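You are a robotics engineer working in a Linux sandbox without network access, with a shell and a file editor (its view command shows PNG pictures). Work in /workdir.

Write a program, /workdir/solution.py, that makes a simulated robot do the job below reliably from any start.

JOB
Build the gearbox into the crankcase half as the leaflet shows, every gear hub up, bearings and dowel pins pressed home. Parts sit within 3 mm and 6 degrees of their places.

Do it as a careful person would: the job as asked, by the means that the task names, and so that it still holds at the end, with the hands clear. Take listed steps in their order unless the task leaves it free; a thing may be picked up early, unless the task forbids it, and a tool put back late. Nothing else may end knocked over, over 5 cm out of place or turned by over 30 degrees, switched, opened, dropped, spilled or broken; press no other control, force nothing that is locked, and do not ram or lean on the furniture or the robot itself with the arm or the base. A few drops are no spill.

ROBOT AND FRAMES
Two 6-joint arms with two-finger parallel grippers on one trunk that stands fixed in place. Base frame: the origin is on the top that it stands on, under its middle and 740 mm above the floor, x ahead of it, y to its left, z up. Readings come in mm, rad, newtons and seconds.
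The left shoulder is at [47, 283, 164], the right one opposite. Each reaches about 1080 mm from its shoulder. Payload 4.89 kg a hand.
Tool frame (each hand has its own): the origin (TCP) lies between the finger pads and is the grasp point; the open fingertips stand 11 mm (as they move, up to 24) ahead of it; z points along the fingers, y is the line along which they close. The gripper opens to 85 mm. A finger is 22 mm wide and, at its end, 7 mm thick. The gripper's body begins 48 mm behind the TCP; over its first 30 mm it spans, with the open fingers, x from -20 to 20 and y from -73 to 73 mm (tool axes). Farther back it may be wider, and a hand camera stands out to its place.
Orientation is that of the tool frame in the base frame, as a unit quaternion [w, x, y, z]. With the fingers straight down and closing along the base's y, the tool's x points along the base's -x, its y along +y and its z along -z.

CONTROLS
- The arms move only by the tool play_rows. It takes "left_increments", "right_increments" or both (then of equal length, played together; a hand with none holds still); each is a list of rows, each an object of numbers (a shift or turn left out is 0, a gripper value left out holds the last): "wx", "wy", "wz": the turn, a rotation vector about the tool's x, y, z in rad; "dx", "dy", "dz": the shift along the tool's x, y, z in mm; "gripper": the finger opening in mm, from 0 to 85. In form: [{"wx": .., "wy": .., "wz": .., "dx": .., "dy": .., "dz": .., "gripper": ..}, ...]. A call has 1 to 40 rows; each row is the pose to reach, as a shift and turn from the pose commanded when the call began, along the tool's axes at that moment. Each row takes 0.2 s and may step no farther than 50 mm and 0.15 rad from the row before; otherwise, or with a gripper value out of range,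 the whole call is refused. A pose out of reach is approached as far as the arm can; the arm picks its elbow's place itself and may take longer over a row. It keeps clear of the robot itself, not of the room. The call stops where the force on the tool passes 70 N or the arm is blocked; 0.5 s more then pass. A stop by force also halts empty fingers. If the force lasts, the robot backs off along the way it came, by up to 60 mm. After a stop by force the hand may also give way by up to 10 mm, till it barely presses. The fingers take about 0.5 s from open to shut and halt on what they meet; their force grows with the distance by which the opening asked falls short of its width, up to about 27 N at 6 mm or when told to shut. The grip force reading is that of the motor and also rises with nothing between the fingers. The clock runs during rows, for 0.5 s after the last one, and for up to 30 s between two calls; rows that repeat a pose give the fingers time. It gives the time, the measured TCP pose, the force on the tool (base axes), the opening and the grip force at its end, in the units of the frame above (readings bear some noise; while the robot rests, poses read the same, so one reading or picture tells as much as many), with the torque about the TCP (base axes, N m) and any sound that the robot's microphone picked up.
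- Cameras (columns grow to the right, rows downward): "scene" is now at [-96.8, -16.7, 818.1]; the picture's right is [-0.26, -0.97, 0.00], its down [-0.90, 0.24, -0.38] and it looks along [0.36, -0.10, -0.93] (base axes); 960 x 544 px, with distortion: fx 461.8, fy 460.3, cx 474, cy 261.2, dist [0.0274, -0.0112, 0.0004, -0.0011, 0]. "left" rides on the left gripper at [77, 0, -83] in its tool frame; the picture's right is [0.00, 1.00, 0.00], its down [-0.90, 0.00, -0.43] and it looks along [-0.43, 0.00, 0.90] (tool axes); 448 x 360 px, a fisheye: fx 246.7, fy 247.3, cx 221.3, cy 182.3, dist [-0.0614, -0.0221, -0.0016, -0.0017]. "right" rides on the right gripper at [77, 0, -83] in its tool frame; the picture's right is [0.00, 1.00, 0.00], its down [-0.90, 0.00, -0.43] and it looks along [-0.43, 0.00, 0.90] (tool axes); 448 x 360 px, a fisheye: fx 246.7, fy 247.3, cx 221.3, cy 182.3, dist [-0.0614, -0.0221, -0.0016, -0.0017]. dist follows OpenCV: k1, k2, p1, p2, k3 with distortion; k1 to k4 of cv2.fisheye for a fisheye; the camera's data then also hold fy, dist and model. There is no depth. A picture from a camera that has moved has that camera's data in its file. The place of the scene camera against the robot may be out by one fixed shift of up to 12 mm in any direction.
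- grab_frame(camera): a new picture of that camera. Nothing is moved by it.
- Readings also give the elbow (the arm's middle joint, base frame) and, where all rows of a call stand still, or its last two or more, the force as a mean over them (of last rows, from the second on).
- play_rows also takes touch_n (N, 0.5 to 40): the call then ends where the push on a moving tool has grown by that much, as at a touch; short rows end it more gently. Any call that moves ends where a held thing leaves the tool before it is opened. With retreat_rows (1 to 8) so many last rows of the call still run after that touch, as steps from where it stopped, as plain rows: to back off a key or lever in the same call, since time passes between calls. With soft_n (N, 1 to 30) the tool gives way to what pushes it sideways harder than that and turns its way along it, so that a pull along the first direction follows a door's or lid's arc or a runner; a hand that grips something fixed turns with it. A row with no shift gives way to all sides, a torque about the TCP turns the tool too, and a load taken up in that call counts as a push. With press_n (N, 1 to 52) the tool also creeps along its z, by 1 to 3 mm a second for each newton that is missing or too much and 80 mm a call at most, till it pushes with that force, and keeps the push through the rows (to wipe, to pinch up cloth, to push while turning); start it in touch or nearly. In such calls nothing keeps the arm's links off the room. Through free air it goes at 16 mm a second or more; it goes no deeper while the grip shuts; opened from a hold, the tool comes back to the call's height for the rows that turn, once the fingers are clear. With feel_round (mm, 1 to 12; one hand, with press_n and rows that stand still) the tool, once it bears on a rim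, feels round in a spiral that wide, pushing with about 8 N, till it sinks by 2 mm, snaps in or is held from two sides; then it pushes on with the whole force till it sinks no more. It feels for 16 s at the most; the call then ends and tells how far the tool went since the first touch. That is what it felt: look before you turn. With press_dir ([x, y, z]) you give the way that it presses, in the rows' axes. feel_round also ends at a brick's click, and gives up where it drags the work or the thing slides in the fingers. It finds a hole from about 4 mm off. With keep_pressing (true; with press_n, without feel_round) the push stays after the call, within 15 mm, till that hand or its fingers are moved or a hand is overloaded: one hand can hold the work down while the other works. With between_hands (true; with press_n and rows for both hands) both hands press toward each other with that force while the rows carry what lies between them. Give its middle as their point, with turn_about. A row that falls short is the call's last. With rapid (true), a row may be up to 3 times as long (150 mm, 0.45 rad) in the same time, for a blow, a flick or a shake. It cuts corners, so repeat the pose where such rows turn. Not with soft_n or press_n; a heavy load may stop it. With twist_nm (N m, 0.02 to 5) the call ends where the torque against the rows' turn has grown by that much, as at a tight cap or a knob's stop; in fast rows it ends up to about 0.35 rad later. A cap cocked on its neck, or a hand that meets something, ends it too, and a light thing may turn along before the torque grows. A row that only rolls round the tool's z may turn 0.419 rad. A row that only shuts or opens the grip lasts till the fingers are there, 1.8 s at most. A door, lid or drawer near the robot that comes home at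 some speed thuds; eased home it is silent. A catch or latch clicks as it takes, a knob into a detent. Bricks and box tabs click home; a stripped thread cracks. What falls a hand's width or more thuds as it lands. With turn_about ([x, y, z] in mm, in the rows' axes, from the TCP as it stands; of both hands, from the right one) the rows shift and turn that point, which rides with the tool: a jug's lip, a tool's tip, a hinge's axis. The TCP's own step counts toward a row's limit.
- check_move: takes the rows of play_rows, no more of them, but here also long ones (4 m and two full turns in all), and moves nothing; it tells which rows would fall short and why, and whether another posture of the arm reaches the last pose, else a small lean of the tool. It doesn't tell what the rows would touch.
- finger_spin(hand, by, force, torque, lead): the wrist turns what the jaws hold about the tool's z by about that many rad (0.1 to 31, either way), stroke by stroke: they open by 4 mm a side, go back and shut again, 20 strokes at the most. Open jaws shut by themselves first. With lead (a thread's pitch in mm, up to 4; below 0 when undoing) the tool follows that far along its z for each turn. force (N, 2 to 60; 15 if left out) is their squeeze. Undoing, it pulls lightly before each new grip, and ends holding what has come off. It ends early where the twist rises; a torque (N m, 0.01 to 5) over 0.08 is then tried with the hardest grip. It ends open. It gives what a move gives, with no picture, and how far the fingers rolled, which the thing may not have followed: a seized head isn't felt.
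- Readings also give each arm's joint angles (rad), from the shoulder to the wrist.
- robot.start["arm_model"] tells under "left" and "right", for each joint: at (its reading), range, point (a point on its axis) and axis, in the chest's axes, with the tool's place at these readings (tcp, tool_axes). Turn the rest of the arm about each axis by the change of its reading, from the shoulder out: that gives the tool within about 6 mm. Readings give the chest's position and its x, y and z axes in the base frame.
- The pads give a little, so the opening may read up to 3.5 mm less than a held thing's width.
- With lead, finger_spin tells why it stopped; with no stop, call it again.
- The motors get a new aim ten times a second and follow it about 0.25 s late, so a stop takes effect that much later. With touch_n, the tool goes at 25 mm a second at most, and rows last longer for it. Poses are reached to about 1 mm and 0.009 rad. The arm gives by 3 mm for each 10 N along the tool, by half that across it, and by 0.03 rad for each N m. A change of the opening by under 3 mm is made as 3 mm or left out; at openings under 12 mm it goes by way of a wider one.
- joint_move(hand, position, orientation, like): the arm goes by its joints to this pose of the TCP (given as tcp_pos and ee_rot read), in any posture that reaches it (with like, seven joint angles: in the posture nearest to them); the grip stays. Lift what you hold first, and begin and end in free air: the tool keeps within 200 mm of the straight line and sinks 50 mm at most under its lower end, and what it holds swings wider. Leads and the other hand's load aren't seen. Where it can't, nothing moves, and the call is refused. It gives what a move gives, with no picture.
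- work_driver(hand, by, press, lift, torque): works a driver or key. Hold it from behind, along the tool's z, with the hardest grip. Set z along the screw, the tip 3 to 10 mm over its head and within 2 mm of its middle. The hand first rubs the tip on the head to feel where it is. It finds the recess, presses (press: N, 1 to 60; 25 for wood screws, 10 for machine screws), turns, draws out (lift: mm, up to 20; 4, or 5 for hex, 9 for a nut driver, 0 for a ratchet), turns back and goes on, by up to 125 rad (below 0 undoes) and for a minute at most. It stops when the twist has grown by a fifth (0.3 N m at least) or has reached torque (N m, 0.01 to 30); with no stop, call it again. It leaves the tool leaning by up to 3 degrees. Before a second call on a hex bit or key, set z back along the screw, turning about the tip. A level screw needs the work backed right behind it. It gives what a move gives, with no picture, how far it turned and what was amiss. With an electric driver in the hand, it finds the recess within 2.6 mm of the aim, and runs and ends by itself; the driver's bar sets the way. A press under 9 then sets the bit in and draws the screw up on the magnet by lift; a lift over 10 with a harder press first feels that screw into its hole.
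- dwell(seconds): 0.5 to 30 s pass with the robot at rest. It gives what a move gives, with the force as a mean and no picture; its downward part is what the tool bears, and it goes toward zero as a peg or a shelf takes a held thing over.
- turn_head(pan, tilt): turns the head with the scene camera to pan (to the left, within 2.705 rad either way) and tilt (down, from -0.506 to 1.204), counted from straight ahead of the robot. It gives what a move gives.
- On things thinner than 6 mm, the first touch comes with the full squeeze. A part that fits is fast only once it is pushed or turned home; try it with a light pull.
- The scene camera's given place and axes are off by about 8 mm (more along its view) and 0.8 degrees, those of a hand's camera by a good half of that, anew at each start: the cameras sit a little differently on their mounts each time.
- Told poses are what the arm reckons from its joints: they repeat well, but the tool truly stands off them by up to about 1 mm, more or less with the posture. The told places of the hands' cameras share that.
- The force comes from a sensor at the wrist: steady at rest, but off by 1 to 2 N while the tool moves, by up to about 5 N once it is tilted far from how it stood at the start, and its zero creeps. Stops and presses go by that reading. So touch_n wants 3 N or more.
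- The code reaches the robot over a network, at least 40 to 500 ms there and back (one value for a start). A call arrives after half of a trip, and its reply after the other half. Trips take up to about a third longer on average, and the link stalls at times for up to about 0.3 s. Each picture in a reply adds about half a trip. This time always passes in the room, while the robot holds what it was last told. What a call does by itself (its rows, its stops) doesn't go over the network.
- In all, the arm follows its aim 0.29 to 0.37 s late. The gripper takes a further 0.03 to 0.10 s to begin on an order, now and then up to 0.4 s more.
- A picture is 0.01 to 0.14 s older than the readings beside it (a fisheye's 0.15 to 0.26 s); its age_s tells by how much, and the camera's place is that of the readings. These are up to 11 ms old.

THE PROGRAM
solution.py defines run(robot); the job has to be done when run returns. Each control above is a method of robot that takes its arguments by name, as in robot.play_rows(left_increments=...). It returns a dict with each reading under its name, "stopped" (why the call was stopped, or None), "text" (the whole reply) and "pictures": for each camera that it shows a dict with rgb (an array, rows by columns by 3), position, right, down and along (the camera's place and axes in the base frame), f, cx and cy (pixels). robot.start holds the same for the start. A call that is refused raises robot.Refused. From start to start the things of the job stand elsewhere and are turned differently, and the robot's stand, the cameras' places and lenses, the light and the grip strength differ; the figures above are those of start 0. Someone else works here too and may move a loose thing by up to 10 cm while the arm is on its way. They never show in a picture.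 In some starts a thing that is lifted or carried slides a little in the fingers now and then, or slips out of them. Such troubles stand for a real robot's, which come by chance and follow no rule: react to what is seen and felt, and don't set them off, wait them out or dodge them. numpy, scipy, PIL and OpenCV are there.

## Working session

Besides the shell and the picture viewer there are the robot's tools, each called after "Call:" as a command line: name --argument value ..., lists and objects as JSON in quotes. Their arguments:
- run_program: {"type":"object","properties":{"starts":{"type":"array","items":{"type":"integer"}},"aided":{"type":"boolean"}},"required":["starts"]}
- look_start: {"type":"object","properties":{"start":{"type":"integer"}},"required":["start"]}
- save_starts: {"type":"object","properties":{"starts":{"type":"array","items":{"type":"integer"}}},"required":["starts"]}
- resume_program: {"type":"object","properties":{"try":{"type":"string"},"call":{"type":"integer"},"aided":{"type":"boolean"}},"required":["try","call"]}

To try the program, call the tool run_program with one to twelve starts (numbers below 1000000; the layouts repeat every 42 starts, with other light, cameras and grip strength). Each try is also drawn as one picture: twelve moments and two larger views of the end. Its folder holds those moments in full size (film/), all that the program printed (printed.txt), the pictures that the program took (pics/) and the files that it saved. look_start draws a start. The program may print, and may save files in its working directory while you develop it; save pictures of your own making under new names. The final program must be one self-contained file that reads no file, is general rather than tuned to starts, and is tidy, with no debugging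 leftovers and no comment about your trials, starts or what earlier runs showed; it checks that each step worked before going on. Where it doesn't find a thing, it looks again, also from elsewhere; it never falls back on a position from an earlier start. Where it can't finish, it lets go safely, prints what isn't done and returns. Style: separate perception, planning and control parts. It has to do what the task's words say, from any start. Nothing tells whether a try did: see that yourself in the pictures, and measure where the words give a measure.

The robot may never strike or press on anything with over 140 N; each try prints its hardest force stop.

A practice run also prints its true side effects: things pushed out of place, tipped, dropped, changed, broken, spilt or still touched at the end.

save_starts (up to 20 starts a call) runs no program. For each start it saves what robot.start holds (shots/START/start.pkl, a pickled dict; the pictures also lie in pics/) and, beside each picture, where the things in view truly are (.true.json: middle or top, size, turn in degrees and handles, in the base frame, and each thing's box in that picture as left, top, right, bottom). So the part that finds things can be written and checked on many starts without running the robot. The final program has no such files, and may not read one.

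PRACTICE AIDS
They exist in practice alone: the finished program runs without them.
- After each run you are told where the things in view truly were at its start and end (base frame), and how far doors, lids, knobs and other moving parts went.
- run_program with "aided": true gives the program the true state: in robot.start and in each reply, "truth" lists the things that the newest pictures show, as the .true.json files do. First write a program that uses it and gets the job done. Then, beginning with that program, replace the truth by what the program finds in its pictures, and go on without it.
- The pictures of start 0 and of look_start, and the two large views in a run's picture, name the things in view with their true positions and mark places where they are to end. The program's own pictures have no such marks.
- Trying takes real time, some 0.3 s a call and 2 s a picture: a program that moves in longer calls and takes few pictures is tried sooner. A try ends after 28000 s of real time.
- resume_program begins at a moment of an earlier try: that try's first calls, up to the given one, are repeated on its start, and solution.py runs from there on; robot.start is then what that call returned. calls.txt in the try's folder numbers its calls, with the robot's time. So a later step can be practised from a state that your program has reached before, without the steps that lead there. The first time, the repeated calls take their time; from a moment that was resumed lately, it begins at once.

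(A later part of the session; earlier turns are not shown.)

```bash
cd /workdir && cat src/a_base.py src/h_job.py
```

```text
"""Build the gearbox into the crankcase half, in the order of the leaflet.

Lengths are in mm and angles in rad, in the base frame unless noted.
The file has five parts: models, perception, planning, control and the job itself.
"""
from contextlib import suppress
from dataclasses import dataclass, replace
from functools import cached_property
from itertools import takewhile

import cv2
import numpy as np
from scipy.optimize import least_squares
from scipy.sparse.csgraph import dijkstra
from scipy.spatial.transform import Rotation

# ======================================================================================
# Models: geometry, the parts and the crankcase
# ======================================================================================

HANDS = ("left", "right")
UP = np.array([0.0, 0.0, 1.0])
DOWN = np.diag([-1.0, 1.0, -1.0])       # fingers down, camera toward -x
DEG = np.pi / 180
TURNS = np.arange(0, 360, 10) * DEG


class Trouble(Exception):
    """A step did not work; the text says why."""


class Slipped(Trouble):
    """The held part has left the fingers."""


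class Elsewhere(Trouble):
    """A part does not lie as the plan took it to."""


class Blocked(Trouble):
    """An arm did not get where it was sent."""


class NoWay(Trouble):
    """There is no route for an arm."""


class Stuck(Trouble):
    """A part is on its shaft or in its hole, but not home."""


def rot(axis, angle):
    """Rotation matrices about a coordinate axis, for any array of angles."""
    angle = np.asarray(angle, float)
    matrix = np.zeros(angle.shape + (3, 3))
    i, j = (axis + 1) % 3, (axis + 2) % 3
    matrix[..., axis, axis] = 1
    matrix[..., i, i] = matrix[..., j, j] = np.cos(angle)
    matrix[..., j, i] = np.sin(angle)
    matrix[..., i, j] = -np.sin(angle)
    return matrix


def to_rotvec(matrix):
    return Rotation.from_matrix(matrix).as_rotvec()


def from_rotvec(vector):
    return Rotation.from_rotvec(vector).as_matrix()


def norm(vector):
    return np.linalg.norm(vector, axis=-1)


def wrap(angle, period=2 * np.pi):
    return (angle + period / 2) % period - period / 2


def heading(angle):
    """Level unit vectors at these angles."""
    angle = np.asarray(angle, float)
    return np.stack([np.cos(angle), np.sin(angle), 0 * angle], -1)


def at_height(point, z):
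    return np.array([point[0], point[1], z], float)


def circle(radius, count=36):
    return radius * heading(np.arange(count) * 2 * np.pi / count)


@dataclass
class Pose:
    """A place and a turn; both may carry leading array dimensions."""
    p: np.ndarray
    R: np.ndarray

    def __matmul__(self, other):
        return Pose(self.p + (self.R @ other.p[..., None])[..., 0], self.R @ other.R)

    def __getitem__(self, index):
        return Pose(self.p[index], self.R[index])

    def inverse(self):
        back = np.swapaxes(self.R, -1, -2)
        return Pose(-(back @ self.p[..., None])[..., 0], back)

    def apply(self, points):
        return np.asarray(points, float) @ self.R.T + self.p

    def moved(self, shift):
        return Pose(self.p + shift, self.R)

    def toward(self, other, share):
        turn = from_rotvec(share * to_rotvec(self.R.T @ other.R))
        return Pose(self.p + share * (other.p - self.p), self.R @ turn)

    @property
    def yaw(self):
        return np.arctan2(self.R[..., 1, 0], self.R[..., 0, 0])


def level_pose(x, y, yaw=0.0, z=0.0):
    return Pose(np.array([x, y, z], float), rot(2, yaw))


class Grid:
    """A level square raster: columns run along x and rows along y."""

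    def __init__(self, middle, half, step, z=0.0):
        self.step, self.z = step, z
        counts = np.ceil(np.broadcast_to(half, 2) / step).astype(int)
        self.origin = np.asarray(middle, float)[:2] - counts * step
        self.shape = (2 * counts[1] + 1, 2 * counts[0] + 1)

    def points(self):
        rows, columns = np.indices(self.shape)
        return np.stack([self.origin[0] + columns * self.step, self.origin[1] + rows * self.step,
                         np.full(self.shape, self.z)], -1)

    def widened(self, cells):
        counts = np.array(self.shape[::-1]) // 2
        return Grid(self.place(*counts), (counts + cells - 0.5) * self.step, self.step, self.z)

    def place(self, column, row):
        return self.origin + np.array([column, row]) * self.step

    def paint(self, shapes, count):
        """Paint (label, outline) pairs one over the other. Returns a soft mask for each of the labels 1 to count."""
        fine = 3
        image = np.zeros((self.shape[0] * fine, self.shape[1] * fine), np.uint8)
        for label, outline in shapes:
            cells = (outline[:, :2] - self.origin) / self.step * fine + (fine - 1) / 2
            cv2.fillPoly(image, [np.round(cells * 16).astype(np.int32)], label, shift=4)
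        return [cv2.resize((image == label).astype(np.float32), self.shape[::-1], interpolation=cv2.INTER_AREA)
                for label in range(1, count + 1)]


# The crankcase's frame lies on the table between the shafts, x toward the drum's socket.
THIN, THICK, RAIL, SOCKET = (0.0, 26.25), (0.0, -26.25), (46.0, 0.0), (75.6, 0.0)
DOWEL_HOLES = ((0.0, 83.2), (0.0, -91.4))
BOLT_HOLES = ((-56.6, -12.92), (-48.52, 43.68), (44.89, 60.08), (92.66, 28.5),
              (100.96, -21.19), (56.76, -57.44), (-43.51, -66.45))
RIM_CIRCLES = ((0.0, 28.5, 51.2), (0.2, -27.7, 58.5), (75.7, 0.0, 33.2))
RIM_Z, RIM_WIDTH = 48.5, 5.3
SHAFT_TOP, SHOULDER, RAIL_TOP, SOCKET_TOP = 108.5, 94.0, 94.0, 35.0
CASE_MIDDLE = (22.0, -4.0, RIM_Z)
BASE_PLATE = ((-42, -110, -10), (70, 104, 16))


def rim_outline(inset=0.0):
    """The rim's outer edge in the crankcase's frame: the hull of three circles."""
    normals = circle(1.0, 72)[:, :2]
    circles = np.array(RIM_CIRCLES)
    chosen = circles[np.argmax(normals @ circles[:, :2].T + circles[:, 2], axis=1)]
    return chosen[:, :2] + normals * (chosen[:, 2:] - inset)


@dataclass(frozen=True)
class Kind:
    """A sort of part. Its frame lies at its foot, z up its axis, x toward a fork's jaws."""
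    name: str
    family: str
    colour: str
    slices: tuple       # (radius, from z, to z) of the round pieces
    bore: float         # radius of the hole along the axis
    grip: float         # width between the pads
    grip_z: float       # height of the fingertips over its foot when it is taken upright
    period: int = 0     # degrees of turn after which it looks the same; 0 if it is round
    jaws: float = 0.0   # inner radius of a fork's jaws

    @property
    def radius(self):
        return max(piece[0] for piece in self.slices)

    @property
    def height(self):
        return max(piece[2] for piece in self.slices)

    @property
    def centre(self):
        return np.array([24.0 if self.jaws else 0.0, 0.0, self.height / 2])

    @property
    def pieces(self):
        """The cylinders that it is about made of, as (x, radius, from z, to z)."""
        blade = [(x, radius, 0, FORK_BLADE) for x, radius in ((16, 7), (27, 7), (FORK_REACH - 2, self.jaws + 5))]
        return [(0, *piece) for piece in self.slices] + blade * bool(self.jaws)

    @property
    def taken_by_hub(self):
        return self.family == "gear" and self.grip_z >= self.slices[0][2]


FORK_REACH, FORK_BLADE = 53.0, 4.0


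def gear(size, colour, diameter):
    hub, bore = (11.0, 7.7) if colour == "black" else (15.0, 10.2)
    # Fingertips that rest on the face keep a gear from tipping. One with no face to speak of is taken by its teeth.
    grip, grip_z = (2 * hub, 10.0) if diameter > 2 * hub + 10 else (diameter - 2.5, 2.0)
    return Kind(f"{size} {colour} gear", "gear", colour, ((diameter / 2, 0, 10), (hub, 10, 17)), bore, grip, grip_z)


BLACK_GEARS = [gear(size, "black", diameter) for size, diameter in
               (("smallest", 27.5), ("small", 38.0), ("large", 47.0), ("largest", 55.0))]
SILVER_GEARS = [gear(size, "silver", diameter) for size, diameter in
                (("largest", 80.0), ("large", 69.5), ("small", 61.0), ("smallest", 52.5))]
WIDE_FORK = Kind("wide shift fork", "fork", "orange", ((8.7, 0, 16),), 5.3, 17.3, 5.5, 360, 15.9)
NARROW_FORK = Kind("narrow shift fork", "fork", "yellow", ((8.7, 0, 16),), 5.3, 17.3, 5.5, 360, 11.7)
DRUM = Kind("shift drum", "drum", "black", ((6, 0, 12), (16, 12, 64), (13.5, 64, 70)), 0.0, 32.0, 40.0, 60)
SMALL_BEARING = Kind("small ball bearing", "bearing", "orange", ((16, 0, 10),), 6.0, 32.0, 2.5)
LARGE_BEARING = Kind("large ball bearing", "bearing", "blue", ((20, 0, 12),), 8.5, 40.0, 2.5)
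DOWEL = Kind("dowel pin", "dowel", "yellow", ((5, 0, 20),), 0.0, 10.0, 13.0)
BLOCK = Kind("wooden block", "block", "orange", ((22, 0, 14),), 6.0, 34.0, 4.0, 90)
KINDS = BLACK_GEARS + SILVER_GEARS + [WIDE_FORK, NARROW_FORK, DRUM, SMALL_BEARING, LARGE_BEARING, DOWEL, BLOCK]


@dataclass(frozen=True)
class Step:
    """One part's place in the crankcase: heights are those of the part's foot."""
    kind: Kind
    place: tuple
    entry: float        # where it meets its shaft or hole
    seat: float         # where it is home
    toward: tuple = None  # the shaft that a fork's jaws go round

    @property
    def yaw(self):
        return np.arctan2(*np.subtract(self.toward, self.place)[::-1]) if self.toward else 0.0

    @property
    def top(self):
        return self.seat + self.kind.height

    @property
    def pressed(self):
        return self.kind.family in ("bearing", "dowel")


def gear_pair(level):
    return [Step(gears[level], shaft, SHAFT_TOP, 26.0 + 17 * level)
            for gears, shaft in ((BLACK_GEARS, THIN), (SILVER_GEARS, THICK))]


LEAFLET = (gear_pair(0) + gear_pair(1) + [Step(WIDE_FORK, RAIL, RAIL_TOP, 53.0, THICK)]
           + gear_pair(2) + [Step(NARROW_FORK, RAIL, RAIL_TOP, 70.0, THIN)] + gear_pair(3)
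           + [Step(DRUM, SOCKET, SOCKET_TOP, 23.0),
              Step(SMALL_BEARING, THIN, SHAFT_TOP, 95.0), Step(LARGE_BEARING, THICK, SHAFT_TOP, 95.0)]
           + [Step(DOWEL, hole, RIM_Z, 40.0) for hole in DOWEL_HOLES])


@dataclass(eq=False)
class Part:
    """A part as it was found."""
    kind: Kind
    pose: Pose
    score: float = 1.0  # how well it matched
    pixel: float = 0.0  # mm to a pixel where it was seen
    askew: bool = False  # fallen upside down, on edge or onto something

    @property
    def lying(self):
        """Whether it is a drum or dowel on its side."""
        return abs(self.pose.R[2, 2]) < 0.5 and not self.askew

    @property
    def shows_yaw(self):
        return self.lying or self.kind.period > 0

    @property
    def sure(self):
        """Whether it was seen well enough to leave no doubt."""
        least = {"gear": 0.68, "dowel": 0.68, "drum": 0.6}.get(self.kind.family, 0.45)
        return self.pixel < 2.0 and self.score > least

    @property
    def yaw(self):
        """Where a fork's jaws point, or the top of a lying part."""
        return np.arctan2(self.pose.R[1, 2], self.pose.R[0, 2]) if self.lying else self.pose.yaw

    @property
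    def middle(self):
        return self.pose.apply(self.kind.centre)

    @property
    def span(self):
        """About how far it reaches from its middle."""
        return 36.0 if self.kind.jaws or self.kind is DRUM else self.kind.radius

    def columns(self):
        """Upright cylinders (x, y, radius, top) that enclose it."""
        kind = self.kind
        if self.lying:
            count = int(kind.height / kind.radius) + 1
            along = np.linspace(0.6 * kind.radius, kind.height - 0.6 * kind.radius, count)
            return [(*self.pose.apply([0, 0, z])[:2], 1.2 * kind.radius, 2 * kind.radius) for z in along]
        sine, cosine, found = np.hypot(*self.pose.R[:2, 2]), abs(self.pose.R[2, 2]), []
        for along, radius, low, high in kind.pieces:
            (x, y, z), half = self.pose.apply([along, 0, (low + high) / 2]), (high - low) / 2
            found.append((x, y, radius + sine * half, z + sine * radius + cosine * half))
        return found

    def hulls(self, margin=0.0):
        """The corners of its pieces."""
        return [self.pose.apply(np.vstack([circle(radius + margin, 16) + [x, 0, z] for z in (low - margin, high + margin)]))
                for x, radius, low, high in self.kind.pieces]

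    def distance(self, points):
        """How far points are outside it."""
        x, y, z = np.moveaxis(self.pose.inverse().apply(points), -1, 0)
        return np.min([prism_distance(np.hypot(x - along, y) - radius, np.maximum(low - z, z - high))
                       for along, radius, low, high in self.kind.pieces], axis=0)


def lying_pose(kind, middle, yaw):
    """A drum or dowel on its side, its axis pointing along yaw."""
    return Pose(at_height(middle, kind.radius) - heading(yaw) * kind.height / 2, rot(2, yaw) @ rot(1, np.pi / 2))


# ======================================================================================
# The job
# ======================================================================================

class Job:
    """Ties seeing, planning and moving together, step by step of the leaflet."""

    def __init__(self, robot):
        self.robot = robot
        self.arms = {hand: Arm(robot, hand) for hand in HANDS}
        self.cases = {}         # the crankcase's pose as each arm reckons it
        self.resting = None     # the pose in which the held part lay on the table
        self.room = self.planner = None

    # ---- getting about

    def go_to(self, hand, posture, grip=None):
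        """Bring an arm to a posture, by another route if it is blocked."""
        arm, idle = self.arms[hand], self.arms[other(hand)].posture
        if travel_between(arm.posture, posture) < 0.5:
            return grip is None or arm.set_grip(grip)
        for _ in range(3):
            route = self.planner.route(hand, arm.posture, posture, idle, max(arm.width, grip or 0), arm.held)
            with suppress(Blocked):
                return arm.follow(route, grip)
            self.planner.shunned.append((hand, arm.blocked))
            if travel_between(arm.blocked, posture) < 30:
                break
        raise NoWay(f"the {hand} arm does not get there")

    def travel(self, hand, tool, grip=None, also=()):
        """Bring a hand to a pose, with the other arm parked where it lets it pass that and the further poses."""
        arm, idler = self.arms[hand], self.arms[other(hand)]
        for retreat in (False, True):
            if retreat:
                self.park(hand)
            for idle in self.planner.idle_postures(hand, [tool, *also], idler.posture, arm.held and arm.posture):
                with suppress(NoWay):
                    self.go_to(other(hand), idle)
                    return self.go_to(hand, posture_of(hand, tool), grip)
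        raise NoWay(f"the {hand} arm has no way there")

    def withdraw(self, arm):
        """Rise till the hand is free."""
        lift, slant = self.planner.way_up(arm.hand, arm.aim, arm.width, arm.held)
        if lift > 1:
            with suppress(Blocked):
                arm.rise(lift, slant)
< truncated lines 391-446 >
.... Returns the pictures."""
        pictures = []
        for count in (5, 4):
            for tool in self.planner.views_round(hand, self.room.case.apply(CASE_MIDDLE), count):
                with suppress(Trouble):
                    self.travel(hand, tool)
                    pictures.append(self.picture(hand))
            try:
                self.arms[hand].mount, self.cases[hand] = calibrate(pictures, self.room.case)
            except Trouble:
                continue
            self.room.case = self.cases[hand]
            self.planner.hands.append(hand)
            return [picture.correct(self.arms[hand].mount) for picture in pictures]
        return []

    def expected(self):
        """The kinds of all parts that should be lying on the table."""
        return [step.kind for step in LEAFLET if step not in self.room.built] + [BLOCK]

    def survey(self, pictures, kinds, near=None):
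        """Look over the table till there is no doubt where parts of these kinds lie, or nothing is left to look at."""
        room = self.room
        grid = room.table_grid(20.0)
        points = grid.points()
        promise = np.exp(-norm(points - (room.case.p if near is None else near)) / 250)     # of a look at each cell
        promise *= room.on_table(points) & (norm(points - room.case.p) > 90) & (room.leaflet_distance(points) > 0)
        for _ in range(20):
            room.loose = take_stock(pictures, room, self.expected())
            for picture in pictures:
                promise[open_table(picture, room, grid, 1.6)] *= 0.02
            targets = [part.middle for part in room.loose if part.kind in kinds and not part.sure and part.pixel > 1.2
                       and promise.flat[np.argmin(norm(points - part.middle))] > 0]
            if any(kinds.count(kind) > sum(part.kind is kind for part in room.loose) for kind in kinds):
                targets.append(points.reshape(-1, 3)[np.argmax(blur(promise, 3) * (promise > 0))])
            if not targets:
                return
            promise[norm((points - targets[0])[..., :2]) < 45] = 0
            pictures = self.look_at(at_height(targets[0], 0))

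    def look_at(self, target):
        """A close picture of a spot on the table, as a list that is empty if no hand gets there."""
        postures = {hand: arm.posture for hand, arm in self.arms.items()}
        for hand, tool in self.planner.views_of_table(target, postures)[:9:3]:
            with suppress(Trouble):
                self.travel(hand, tool, 85.0)
                return [self.picture(hand)]
        return []

    def prepare(self):
        self.find_case()
        pictures = []
        for hand in HANDS:
            pictures += self.calibrate_hand(hand)
            self.park(hand)
        if not self.planner.hands:
            raise Trouble("neither hand's camera gets a good view of the crankcase")
        self.survey(pictures + [self.overview()], [step.kind for step in LEAFLET])

    # ---- taking a part

    def home_in(self, arm, part, grasp, slant):
        """Come down over a part, looking at it and at its neighbours. Returns the grasp as the part truly lies."""
        room, kind = self.room, part.kind
        way = [hover(grasp, lift, slant) for lift in np.linspace(LOOK_LIFTS[0], 0, 5)]
        self.travel(arm.hand, way[0], opening_for(part), also=way)
        for lift, reach in zip(LOOK_LIFTS, (22.0, 8.0)):
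            if lift < LOOK_LIFTS[0]:
                arm.line(hover(grasp, lift, slant), 15.0)
            picture = self.picture(arm.hand)
            found = recognise(picture, part, reach)
            room.loose.remove(part)
            if found is None:
                room.loose = take_stock([picture], room, self.expected())
                raise Elsewhere(f"the {kind.name} is not where it was")
            turn = wrap(found.yaw - part.yaw) if kind.jaws or part.lying else 0.0
            alike = found.lying == part.lying and abs(turn) < 25 * DEG
            grasp = Pose(found.middle, rot(2, turn)) @ grasp.moved(-part.middle)
            part.pose, part.score, part.pixel = found.pose, found.score, found.pixel
            room.loose = take_stock([picture], room, self.expected(), [part])
            arm_gap, hand_gap = self.planner.grasp_gaps(arm.hand, part, grasp[None], slant)
            if not alike or arm_gap < -10 or hand_gap < 0.3:
                raise Elsewhere(f"the {kind.name} lies otherwise than thought")
        arm.settle(hover(grasp, LOOK_LIFTS[-1], slant))
        return grasp

    def take(self, part, move):
        """Pick a part up. Where the fingertips come close to its face or to the table, they feel for it first."""
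        arm, kind = self.arms[move.hand], part.kind
        grasp, error = self.home_in(arm, part, move.grasp, move.slant), 0.0
        arm.tare()
        arm.shift(grasp.p + 4 * UP - hover(grasp, LOOK_LIFTS[-1], move.slant).p, 5.0, touch_n=4)
        if arm.pose.p[2] > grasp.p[2] + 5.2:
            raise Trouble(f"the fingers met something beside the {kind.name}")
        if kind.taken_by_hub or kind is DOWEL and part.lying:
            gap = TABLE_GAP if kind is DOWEL else 0.5
            arm.shift(-8 * UP, 1.5, None if kind is DOWEL else kind.grip + 4, touch_n=3)
            error = arm.pose.p[2] + gap - grasp.p[2]
            arm.shift((gap + 0.1 + max(arm.push[2], 0) * GIVE[2]) * UP)
        else:
            arm.shift(-4 * UP, 1.5, touch_n=3)
        if arm.pose.p[2] > grasp.p[2] + 2.5:
            raise Trouble(f"the fingers met something beside the {kind.name}")
        arm.set_grip(0)
        self.room.loose.remove(part)
        askew = 10.0 if kind is DOWEL and part.lying and move.goal.R[2, 2] < 0.5 else 0.0   # no harm if only shifted
        if not -2.5 < arm.width - kind.grip < 2.5 + askew:
            arm.set_grip(min(max(opening_for(part), arm.width + 6), 85.0))
            raise Trouble(f"the grip on the {kind.name} is not right")
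        arm.held = held_as(part, arm.pose.moved(-error * UP))
        self.resting = arm.pose.moved(-error * UP) @ arm.held.pose
        with suppress(Blocked):
            arm.rise(CARRY_FLOOR, move.slant)

    def set_down(self, arm, goal):
        """Put the held part on the table at this pose."""
        tool, kind = goal @ arm.held.pose.inverse(), arm.held.kind
        self.travel(arm.hand, tool.moved(CARRY_FLOOR * UP), also=[tool])
        arm.tare()
        if arm.line(tool.moved(5 * UP), 5.0, touch_n=4):
            arm.shift(-7 * UP, 1.0, touch_n=3)
        arm.lean(0)
        arm.let_go(10)
        self.room.loose.append(Part(kind, goal, 0.7, 1.0))
        self.withdraw(arm)

    def put_back(self, arm):
        """Put the held part on a free spot, the way up that it was taken; failing that, straight down."""
        part = Part(arm.held.kind, self.resting)
        for spot in self.planner.open_spots(part) + [at_height(part.middle, 0)]:
            for goal in self.planner.set_downs(arm.hand, part, arm.held, self.resting, spot)[:2]:
                with suppress(NoWay, Blocked):
                    return self.set_down(arm, goal)
                self.withdraw(arm)
        arm.tare()
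        arm.shift((arm.held.kind.radius - arm.pose.p[2]) * UP, 3.0, touch_n=3)
        arm.let_go(10)
        self.withdraw(arm)

    # ---- fitting a part

    def carry_over(self, step, move):
        """Bring the held part over its place. One that goes into a hole is lined up there by a look at the rim."""
        arm, kind, case = self.arms[move.hand], step.kind, self.cases[move.hand]
        tool_at = lambda z: Pose(case.apply(at_height(step.place, z)), move.goal.R) @ arm.held.pose.inverse()
        self.travel(arm.hand, tool_at((RIM_Z if kind is DOWEL else SHAFT_TOP) + 12), also=[tool_at(move.goal.p[2])])
        arm.tare()
        if step.entry < SHAFT_TOP and not arm.line(tool_at(step.entry + 5), 5.0, touch_n=6):
            arm.shift(6 * UP)
        if not kind.bore:
            case = refit_case(self.picture(arm.hand), case)
            arm.settle(tool_at(arm.foot))
        arm.tare()

    def lower(self, step, arm, end):
        """Work the held part down from its entry till its foot is at this height, and let it go."""
        kind = step.kind
        through = {"gear": SHOULDER - 10, "dowel": step.entry - 4.5}.get(kind.family, step.entry - 7)
        if arm.foot > through and not arm.thread(through):
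            raise Trouble(f"the {kind.name} does not go into its place")
        if kind.jaws:
            if not arm.swing_home(step.seat):
                raise Trouble(f"the {kind.name}'s jaws do not pass the hub")
        elif not arm.sink(end - (end < step.seat + 1), 8, 5.0 if kind.family == "gear" else 2.0):
            arm.lean(12)
        arm.lean(0)
        arm.let_go(8)

    def reach_top(self, step, arm):
        """Set a hand's fingertips on top of a part in its place. Returns that arm."""
        width = 2 * step.kind.bore + (6 if step.pressed else 4) if step.kind.bore else 0.0
        for hand, tool in self.planner.presses(step, width, arm.hand, arm.aim)[:4]:
            if hand == arm.hand and norm(to_rotvec(arm.aim.R.T @ tool.R)) < 0.05:
                tool = Pose(at_height(arm.aim.p, tool.p[2]), arm.aim.R)
                arm.line(tool.moved(max(20, arm.aim.p[2] - tool.p[2]) * UP), 15.0)
                arm.set_grip(width)
            else:
                self.withdraw(arm)
                try:
                    self.travel(hand, tool.moved((self.room.safe_height(tool.p) + 4 - step.top) * UP), width, [tool])
                except NoWay:
                    continue
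                arm = self.arms[hand]
                case = refit_case(self.picture(hand), self.cases[hand])
                tool = Pose(at_height(case.apply(at_height(step.place, 0)), tool.p[2]), tool.R)
                arm.settle(Pose(at_height(tool.p, arm.pose.p[2]), tool.R))
            arm.tare()
            if arm.shift((tool.p[2] + 4 - arm.aim.p[2]) * UP, 5.0, touch_n=4):
                arm.shift(-11 * UP, 1.5, touch_n=4)
            return arm
        raise Trouble(f"no hand gets at the {step.kind.name}'s place")

    def is_home(self, step, arm):
        """Feel whether a part sits in its place, pressing it home if need be. Returns False if it is not there."""
        allowed = 1.0 if step.kind.jaws else 2.2
        for force in (42, 55, 55):
            arm = self.reach_top(step, arm)
            snaps, proud = arm.snaps, arm.tips - step.top
            if proud < -4.5:
                return False
            if step.pressed or proud > allowed and not step.kind.jaws:
                arm.press(force if step.pressed else 20)
                proud = arm.tips - step.top
            if (arm.snaps > snaps or proud < 0.4 and force > 42) if step.pressed else proud < allowed:
                return True
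            if step.kind.jaws or step.kind.taken_by_hub:
                self.rework(step, arm, proud)
        raise Stuck(f"the {step.kind.name} does not go home")

    def rework(self, step, arm, proud):
        """Take hold again of a gear or fork that stands proud on its shaft, and work it down once more."""
        kind = step.kind
        arm.shift(8 * UP, 5.0)
        arm.set_grip(kind.grip + 8)
        arm.tare()
        arm.shift((step.seat + proud + kind.grip_z + 1 - arm.tips) * UP, 2.0, touch_n=3)
        arm.set_grip(0)
        if abs(arm.width - kind.grip) > 2.5:
            return arm.set_grip(kind.grip + 8)
        arm.held = Part(kind, arm.pose.inverse() @ self.room.seat(step, step.seat + proud))
        arm.shift(2 * UP)
        arm.tare()
        try:
            self.lower(step, arm, max(step.seat, 37.0))
        except Trouble:
            arm.held = None
            arm.set_grip(kind.grip + 8)

    def fit(self, step, move):
        arm = self.arms[move.hand]
        try:
            self.carry_over(step, move)
            self.lower(step, arm, move.goal.p[2])
        except Slipped:
            if norm((arm.pose @ move.held.pose).p[:2] - move.goal.p[:2]) > 15:
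                raise
            arm.set_grip(step.kind.grip + 8)
        if not self.is_home(step, arm):
            raise Slipped(f"the {step.kind.name} is not in its place")
        self.room.built.append(step)

    # ---- the steps

    def choose(self, step, failed, near):
        """A part for this step and the best move with it that has not failed yet."""
        for looked in (False, True):
            if looked:
                self.survey([self.overview()], [step.kind], near)
            choices = [(part, self.planner.best_move(part, step, failed))
                       for part in self.room.loose if part.kind is step.kind]
            if any(move for _, move in choices):
                return min(choices, key=lambda choice: choice[1].cost if choice[1] else np.inf)
        found = any(part.kind is step.kind for part in self.room.loose)
        raise Trouble(f"the {step.kind.name} is {'out of reach' if found else 'not to be found'}")

    def clear_hands(self):
        """Get both hands up, and empty."""
        for arm in self.arms.values():
            self.withdraw(arm)
            if arm.held:
                self.put_back(arm)

    def do_step(self, step):
        failed, near, self.room.doubted = [], None, []
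        for _ in range(12):
            part, move = self.choose(step, failed, near)
            near, self.planner.shunned = part.middle, []
            try:
                self.take(part, move)
                if move.fits:
                    self.fit(step, move)
                    return self.clear_hands()
                self.set_down(self.arms[move.hand], move.goal)
            except Stuck:
                raise
            except Trouble as trouble:
                print(f"{trouble}; trying again")
                if isinstance(trouble, Slipped):
                    near = at_height(self.arms[move.hand].pose.p, 0)
                elif not isinstance(trouble, Elsewhere) or part not in self.room.loose:
                    failed.append(move)
                    self.room.doubted += [part] * (not part.sure)
                    self.room.loose = [each for each in self.room.loose if believed(self.room, each)]
                self.clear_hands()
        raise Trouble(f"the {step.kind.name} could not be fitted")

    def finish(self):
        """Leave the hands empty and clear of the work."""
        if self.planner:
            self.clear_hands()
            for hand in HANDS:
                self.park(hand)


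def run(robot):
    job = Job(robot)
    try:
        job.prepare()
        for step in LEAFLET:
            job.do_step(step)
    except Trouble as trouble:
        print(f"Stopped: {trouble}.")
    try:
        job.finish()
    except Trouble as trouble:
        print(f"The hands are not parked: {trouble}.")
    undone = [step.kind.name for step in LEAFLET if not job.room or step not in job.room.built]
    print("Not done: " + ", ".join(undone) if undone else "The gearbox is built.")
```

```bash
cd /workdir && sed -n 44,112p src/h_job.py; cat src/d_parts.py
```

```text
    def withdraw(self, arm):
        """Rise till the hand is free."""
        lift, slant = self.planner.way_up(arm.hand, arm.aim, arm.width, arm.held)
        if lift > 1:
            with suppress(Blocked):
                arm.rise(lift, slant)

    def park(self, hand):
        swing = self.arms[hand].posture[0]
        for posture in sorted(self.planner.parked[hand], key=lambda posture: abs(posture[0] - swing)):
            with suppress(NoWay):
                return self.go_to(hand, posture)

    # ---- looking

    def picture(self, camera):
        """A new picture with the robot's own parts marked out."""
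        picture = Picture(self.robot.grab_frame(camera=camera)["pictures"][camera])
        if camera in HANDS:
            picture.correct(self.arms[camera].mount)
        margin = 8 if camera in HANDS else 22
        for hand, arm in self.arms.items():
            centres, radii = Body(hand, posture_of(hand, arm.pose)).balls(1, 7 if hand == camera else 13)
            picture.hide(centres, radii + margin)
            if hand == camera:
                picture.hide(*finger_balls(arm.pose, arm.width))
        centres, radii = mast_balls()
        picture.hide(centres, radii + margin - 8)
        return picture

    def overview(self):
        """A picture from the head, with the arms out of the way, lined up with the crankcase."""
        for hand in HANDS:
            self.park(hand)
        picture, case = self.picture("scene"), self.room.case
        score, seen = find_rim(picture, case.p, 40, [case.yaw], 1.0)
        if score > RIM_MATCH:
            picture.pose = picture.pose.moved(case.p - seen.p)
        return picture

    def find_case(self):
        """Find the crankcase and the leaflet from the head, turning it as far as is needed."""
        for arm in self.arms.values():
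            arm.follow(straight([arm.posture, FOLDED]))
        for camera, pan in (("scene", None), ("scene", 0.0), ("scene", 0.8), ("scene", -0.8), ("left", None), ("right", None)):
            if pan is not None:
                self.robot.turn_head(pan=pan, tilt=1.1)
            score, case = find_rim(self.picture(camera), (250, 50), (200, 480), np.arange(-21, 22, 3) * DEG, 2.0)
            if score > RIM_MATCH:
                break
        else:
            raise Trouble("the crankcase is not to be seen")
        self.room = Room(case)
        self.robot.turn_head(pan=float(np.arctan2(case.p[1], case.p[0] + 300)), tilt=1.15)
        self.planner = Planner(self.room)
        picture = self.overview()
        score, leaflet = find_leaflet(picture, self.room)
        if score > 0.35:
            self.room.leaflet_from_case, self.room.leaflet_half = case.inverse() @ leaflet, LEAFLET_HALF + 10

    def calibrate_hand(self, hand):
        """Look at the crankcase from all round, to learn the hand camera's error. Returns the pictures."""
        pictures = []
        for count in (5, 4):
            for tool in self.planner.views_round(hand, self.room.case.apply(CASE_MIDDLE), count):
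                with suppress(Trouble):
                    self.travel(hand, tool)
                    pictures.append(self.picture(hand))


# ---- the parts

AKIN = {"black": ["silver"], "metal": ["silver"], "silver": ["metal"]}      # faces that may show a colour too


def ramp(values, low, high):
    return np.clip((values - low) / (high - low), 0, 1)


def colour_maps(picture):
    """How surely each pixel is of each of the parts' colours, judged against the green table round it."""
    shades, usable = blur(picture.shades, 0.6), picture.usable > 0
    small = lambda image: cv2.resize(image, None, fx=0.25, fy=0.25, interpolation=cv2.INTER_AREA)
    spread = lambda image: cv2.resize(blur(image, 3) + 0.1 * blur(image, 14), usable.shape[::-1])
    greenish = usable & (shades[..., 1] > 0.17)
    table = np.median(shades[greenish], axis=0) if greenish.any() else np.zeros(3)
    for darkest in (-1.0, -0.35):
        bright, green, warm = np.moveaxis(shades - table, -1, 0)
        bare = (usable & (np.abs(green) < 0.11) & (np.abs(warm) < 0.2) & (bright > darkest)).astype(np.float32) + 1e-5
        table = spread(small(shades * bare[..., None])) / spread(small(bare))[..., None]
    bright, green, warm = np.moveaxis(shades - table, -1, 0)
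    grey, tinted = ramp(-green, 0.08, 0.2), ramp(warm, 0.22, 0.48)
    neutral = (1 - tinted) * ramp(warm, -0.4, -0.22)
    reddish = ramp(-green, 0.0, 0.12)
    glare = ramp(picture.rgb.min(2), 190, 240)
    return {"black": neutral * np.maximum(grey * ramp(-bright, -0.3, 0.1), ramp(-bright, 0.35, 0.7)),
            "silver": neutral * grey * ramp(bright, -0.4, 0.0),
            "metal": neutral * np.maximum(grey, ramp(-bright, 0.35, 0.7)),
            "orange": np.maximum(tinted * reddish, 0.6 * glare),
            "yellow": np.maximum(tinted * (1 - reddish), 0.6 * glare),
            "blue": grey * ramp(-warm, 0.2, 0.4)}


def faces(part, eye):
    """What the eye sees of a part, from the back on: (colour or None, points, whether to take their hull)."""
    kind, colour = part.kind, part.kind.colour
    disc = lambda paint, radius, z: (paint, circle(radius) + z * UP, False)
    wall = lambda paint, radius, low, high: (paint, np.vstack([circle(radius) + z * UP for z in (low, high)]), True)
    radius, top = kind.radius, kind.height
    above = (eye - part.middle) @ part.pose.R[:, 2] > 0
    end, order = (top, 1) if above else (0, -1)
    shiny = "metal" if part.askew else None     # an upright bright wall mirrors the table
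    if kind.family == "gear":
        hub, face = kind.slices[1][0], 10 * above
        side = colour if colour == "black" else shiny
        teeth = [wall(None, radius + 0.8, 0, 10), wall(side, radius - 1.4, 0, 10),
                 disc(None, radius + 1.0, face), disc(colour, radius - 1.0, face)]
        pieces = [teeth, [wall(side, hub, 10, top), disc(colour, hub, top)]]
        return sum(pieces[::order], []) + [disc(None if colour == "black" else "steel", kind.bore, end)]
    if kind.family == "bearing":
        ring = 0.22 * (radius - kind.bore)
        return [wall(shiny, radius, 0, top), disc(shiny or "steel", radius, end), disc(colour, radius - ring, end),
                disc("steel", kind.bore + 1.3 * ring, end), disc("steel", kind.bore, end)]
    if kind.jaws:
        outer = kind.jaws + 5.3
        arc = lambda size, first, last: size * heading(np.linspace(first, last, 14)) + [FORK_REACH, 0, 0]
        root = np.pi - np.arcsin(6 / outer)
        half = np.vstack([[0, 6, 0], arc(outer, root, 80 * DEG), arc(kind.jaws, 80 * DEG, np.pi)])
        blade = [np.vstack([half, half[::-1] @ MIRROR]) + z * UP for z in np.linspace(0, FORK_BLADE, 3)[::order]]
        pieces = [[(paint, layer, False) for paint, layer in zip((None, None, colour), blade)],
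                  [wall(colour if part.askew else None, radius, 0, top), disc(colour, radius, top)]]
        return sum(pieces[::order], []) + [disc(None, kind.bore, end)]
    if kind is DRUM:
        spigot, body, crown = kind.slices
        if part.lying or part.askew:
            far, near = (spigot, crown)[::order]        # the end that faces the eye mirrors the table
            return [wall("silver", *far), wall("metal", *body), wall("silver", *near), disc(None, near[0], end)]
        star = circle(1.0, 48) * np.tile([15.2, 14.6, 11.0, 9.8, 9.4, 9.8, 11.0, 14.6], 6)[:, None] + top * UP
        return [wall(None, *spigot), wall("metal", *body), disc("metal", radius, body[2]), ("silver", star, False)]
    if kind is BLOCK:
        square = circle(kind.grip / np.sqrt(2), 4) @ rot(2, np.pi / 4)
        return [(None, np.vstack([square, square + top * UP]), True), (colour, square + top * UP, False),
                disc(None, kind.bore, top)]
    return [wall(None, radius, 0, top), wall(colour, radius - 1.2, 0, top)]


def face_level(part):
    """The height of a part's most telling face."""
    if part.lying or part.askew:
        return part.middle[2]
    return part.pose.p[2] + (FORK_BLADE if part.kind.jaws else 10.0 if part.kind.family == "gear" else part.kind.height)


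def outlines(picture, part, step):
    """A part's faces as the camera would see them: their colours, numbered outlines, and a grid round them."""
    level, paints, shapes = face_level(part), [], []
    for paint, points, hull in faces(part, picture.pose.p):
        outline = picture.onto_level(part.pose.apply(points), level)[:, :2]
        paints.append(paint)
        shapes.append((len(paints), cv2.convexHull(outline.astype(np.float32))[:, 0] if hull else outline))
    points = np.vstack([outline for _, outline in shapes])
    return paints, shapes, Grid((points.min(0) + points.max(0)) / 2, np.ptp(points, axis=0) / 2 + 6, step, level)


def colour_fit(picture, part, reach, step):
    """How well a part's colours fit and end at its outline: a map of its level shifts within reach, in such steps."""
    paints, shapes, grid = outlines(picture, part, step)
    masks = grid.paint(shapes, len(paints))
    area = lambda *chosen: sum(mask for mask, paint in zip(masks, paints) if paint in chosen)
    cells = int(reach / grid.step) + 1
    points = grid.widened(cells).points()
    seen = picture.sees(points).astype(np.float32)
    total = lambda image, weights: cv2.matchTemplate(image, weights, cv2.TM_CCORR)
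    colours = set(paints) & set(picture.colours)
    fit, in_view = 0.0, 1.0
    for colour in colours:
        own, allowed = area(colour), area(colour, None, *AKIN.get(colour, ()))
        found = picture.sample(picture.colours[colour], points) * seen
        inside, outside = own * (1.04 - blur(own, 2.0 / grid.step)), (1 - allowed) * blur(allowed, 2.2 / grid.step)
        for sign, weights in ((1, inside), (-1, outside)):
            visible = total(seen, weights) + 1e-3
            fit = fit + sign * total(found, weights) / visible / len(colours)
            in_view = np.minimum(in_view, visible / (weights.sum() + 1e-3))
    return (fit * ramp(in_view, 0.25, 0.6)).astype(np.float32)


def match_colours(picture, part, reach):
    """The part, shifted within reach to where its colours fit best; that fit is its score."""
    pixel = picture.pixel_size(part.middle)
    step = float(np.clip(0.8 * pixel, 0.7, 1.4))
    fit = colour_fit(picture, part, reach, step)
    score, place = peak(fit)
    return replace(part, pose=part.pose.moved(at_height((place - len(fit) // 2) * step, 0)), score=score, pixel=pixel)


def resting(kind, middle, yaw=0.0, lying=False):
    """A part on the table with its middle over this point."""
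    if lying:
        return Part(kind, lying_pose(kind, middle, yaw))
    return Part(kind, level_pose(*(at_height(middle, 0) - 24 * bool(kind.jaws) * heading(yaw))[:2], yaw))


def turned(part, angle):
    """The part turned about the upright through its middle."""
    return replace(part, pose=Pose(part.middle, rot(2, angle)) @ part.pose.moved(-part.middle))


def search(picture, kind, middle, reach):
    """The best match for a kind of part near a point, however it is turned."""
    tries = []
    if kind is not DOWEL:
        tries += [resting(kind, middle, yaw) for yaw in TURNS[:max(kind.period // 10, 1)]]
    if kind in (DOWEL, DRUM):
        tries += [resting(kind, middle, yaw, lying=True) for yaw in TURNS[:18 if kind is DOWEL else 36:2]]
    best = max((match_colours(picture, part, reach) for part in tries), key=lambda part: part.score)
    if best.score < 0.15:
        return best
    ways = [best, turned(best, np.pi)] if kind is DRUM and best.lying else [best]
    return max((follow_up(picture, part, 6.0, 9 * DEG) for part in ways), key=lambda part: part.score)


def follow_up(picture, part, reach, swing):
    """The best match for a part near its present pose."""
    angles = np.linspace(-swing, swing, 2 * int(swing / (4 * DEG)) + 1) if part.shows_yaw else [0.0]
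    return max((match_colours(picture, turned(part, angle), reach) for angle in angles), key=lambda part: part.score)


def sharpen(picture, part, reach=2.5):
    """The part's pose to a fraction of a pixel, from its edges; with the share of them that it explains as its score."""
    def shifted(part):
        _, shapes, grid = outlines(picture, part, 0.4)
        share, shift = best_shift(picture, shapes, grid, reach)
        return replace(part, pose=part.pose.moved(shift), score=share)

    if part.shows_yaw:
        for swing in np.array([3.0, 1.0]) * (DEG if part.kind.jaws else 2.5 * DEG):
            tries = [shifted(turned(part, angle)) for angle in (-swing, 0, swing)]
            place = peak(np.array([[each.score for each in tries]]))[1][0]
            part = turned(tries[round(place)], (place - round(place)) * swing)
    return shifted(part)


def recognise(picture, part, reach):
    """The part as a close picture shows it near where it is thought to lie; None if it is not there."""
    kind = part.kind
    # A standing dowel looks much like a lying one, so it counts as standing only just where it was stood.
    found = match_colours(picture, part, 5.0) if kind is DOWEL and not part.lying else None
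    if found is None or not found.sure:
        found = search(picture, kind, part.middle, reach)
    rivals = [search(picture, rival, found.middle, 5.0) for rival in KINDS
              if rival is not kind and rival.colour == kind.colour and rival.family in (kind.family, "block")]
    if found.score < max([0.48 if kind is DRUM and not found.lying else 0.4] + [rival.score for rival in rivals]):
        return None
    found = replace(sharpen(picture, found), score=found.score)
    return turned(found, np.pi) if kind is DOWEL and found.lying and np.cos(found.yaw - part.yaw) < 0 else found


# ---- the table as a whole

def open_table(picture, room, grid, coarsest=3.6, covered=()):
    """The cells of a grid that a picture shows finely enough, hidden by neither robot, crankcase nor leaflet."""
    hulls = [cv2.convexHull(picture.onto_level(solid, grid.z)[:, :2].astype(np.float32))[:, 0] for solid in room.solids()]
    hulls += [picture.onto_level(circle(radius + 5, 16) + [x, y, z], grid.z)[:, :2]
              for part in covered for x, y, radius, top in part.columns() for z in np.linspace(0, top, 3)]
    hidden = grid.paint([(1, np.clip(hull, -3e4, 3e4)) for hull in hulls], 1)[0] > 0
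    points = grid.points()
    return picture.sees(points) & (picture.pixel_size(points) < coarsest) & ~hidden & room.on_table(points)


def sightings(picture, room, kinds, known, coarsest):
    """Everything in a picture, beside the known parts, that may be a part of these kinds."""
    grid = room.table_grid(2.0)
    points, allowed, found = grid.points(), open_table(picture, room, grid, coarsest, known), []
    for colour in sorted({kind.colour for kind in kinds}):
        patches = blur(picture.sample(picture.colours[colour], points) * allowed, 1.5 / grid.step) > 0.35
        for *corner, width, height, cells in cv2.connectedComponentsWithStats(patches.astype(np.uint8))[2][1:]:
            middle = grid.place(*(np.add(corner, (width / 2, height / 2)) - 0.5))
            size = max(width, height) * grid.step
            for kind in kinds:
                span = 2 * kind.radius + 45 * bool(kind.jaws)
                if kind.colour == colour and cells * grid.step ** 2 > 3 * span and 0.6 * span < size < 200:
                    found.append(search(picture, kind, middle, max(size - span, 0) / 2 + 8))
    return [part for part in found if part.score > 0.3]


def in_plain_view(picture, room, part):
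    """Whether a picture shows both a part's place and its top."""
    grid = Grid(part.middle, part.kind.radius + 20 * bool(part.kind.jaws), 4.0, 8.0)
    tall = [each for each in room.loose if each.kind is DRUM and part.kind is not DRUM]
    top = np.array([circle(radius + 3, 12) + [x, y, z] for x, y, radius, z in part.columns()])
    return picture.sees(top).mean() > 0.8 and open_table(picture, room, grid, covered=tall).mean() > 0.7


def overlap(one, another):
    """How deep two parts would reach into each other."""
    return max(a[2] + b[2] - np.hypot(a[0] - b[0], a[1] - b[1]) for a in one.columns() for b in another.columns())


def judged(pictures, room, part):
    """A part checked in the pictures that show its place best: the sharpest match, with their mean score."""
    finest = sorted(pictures, key=lambda picture: picture.pixel_size(part.middle))
    views = [picture for picture in finest if picture.pixel_size(part.middle) < max(1.2 * part.pixel, 1.5)
             and in_plain_view(picture, room, part)][:3]
    views = [follow_up(picture, part, 7.0 if part.pixel < 1.8 else 20.0, 8 * DEG) for picture in views] or [part]
    score = np.average([view.score for view in views], weights=[view.pixel ** -2 for view in views])
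    return replace(max(views, key=lambda view: view.score ** 2 / view.pixel), score=score)


def believed(room, part):
    """A poor match does not count where such sightings have come to nothing several times."""
    doubts = sum(each.kind is part.kind and norm(each.middle - part.middle) < 40 for each in room.doubted)
    return part.sure or part.score > 0.33 and doubts < (3 if part.score > 0.45 else 1)


def likeliest(room, parts, kinds, known):
    """The known parts and the best of the others, one for each entry of kinds at most and no two in one place."""
    chosen = list(known)
    for part in sorted(parts, key=lambda part: -part.score - 0.25 * bool(part.kind.jaws)):
        if (believed(room, part) and kinds.count(part.kind) > sum(each.kind is part.kind for each in chosen)
                and all(overlap(part, each) < 7 for each in chosen)):
            chosen.append(part)
    return chosen


def take_stock(pictures, room, kinds, known=()):
    """The loose parts, brought up to date with these pictures; the known ones are kept as they are."""
    parts = likeliest(room, [judged(pictures, room, part) for part in room.loose if part not in known], kinds, known)
    for coarsest in (1.6, 3.6):
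        for picture in pictures:
            sure = [part for part in parts if part.sure or part in known]
            wanted = [kind for kind in KINDS if kinds.count(kind) > sum(part.kind is kind for part in sure)]
            if wanted:
                seen = [judged(pictures, room, part) for part in sightings(picture, room, wanted, sure, coarsest)]
                parts = likeliest(room, parts + seen, kinds, known)
    return parts


def find_leaflet(picture, room):
    """How well the white margin along the leaflet's foot and sides matches at best, and the leaflet's pose there."""
    grid = Grid(room.leaflet.p, (140, 260), 2.0)
    points = grid.widened(70).points()
    white = picture.sample(picture.colours["silver"] * ramp(blur(picture.shades[..., 0], 0.6), 4.2, 4.8), points)
    best = (-1.0, None)
    for yaw in np.arange(-12, 12.1, 1.5) * DEG:
        pose = room.leaflet @ level_pose(0, 0, yaw)
        sheet = lambda out: picture.onto_level(pose.apply(
            [(x, side * (LEAFLET_HALF + out), LEAFLET_SLOPE * max(x, 0))
             for x, side in ((-out, 1), (40, 1), (40, -1), (-out, -1))]))
        beside, margin, _ = grid.paint([(1, sheet(8)), (2, sheet(0)), (3, sheet(-8))], 3)
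        pattern = margin / margin.sum() - beside / beside.sum()
        score, place = peak(cv2.matchTemplate(white * picture.sees(points), pattern, cv2.TM_CCORR))
        if score > best[0]:
            best = (score, pose.moved(at_height((place - 70) * grid.step, 0)))
    return best
```

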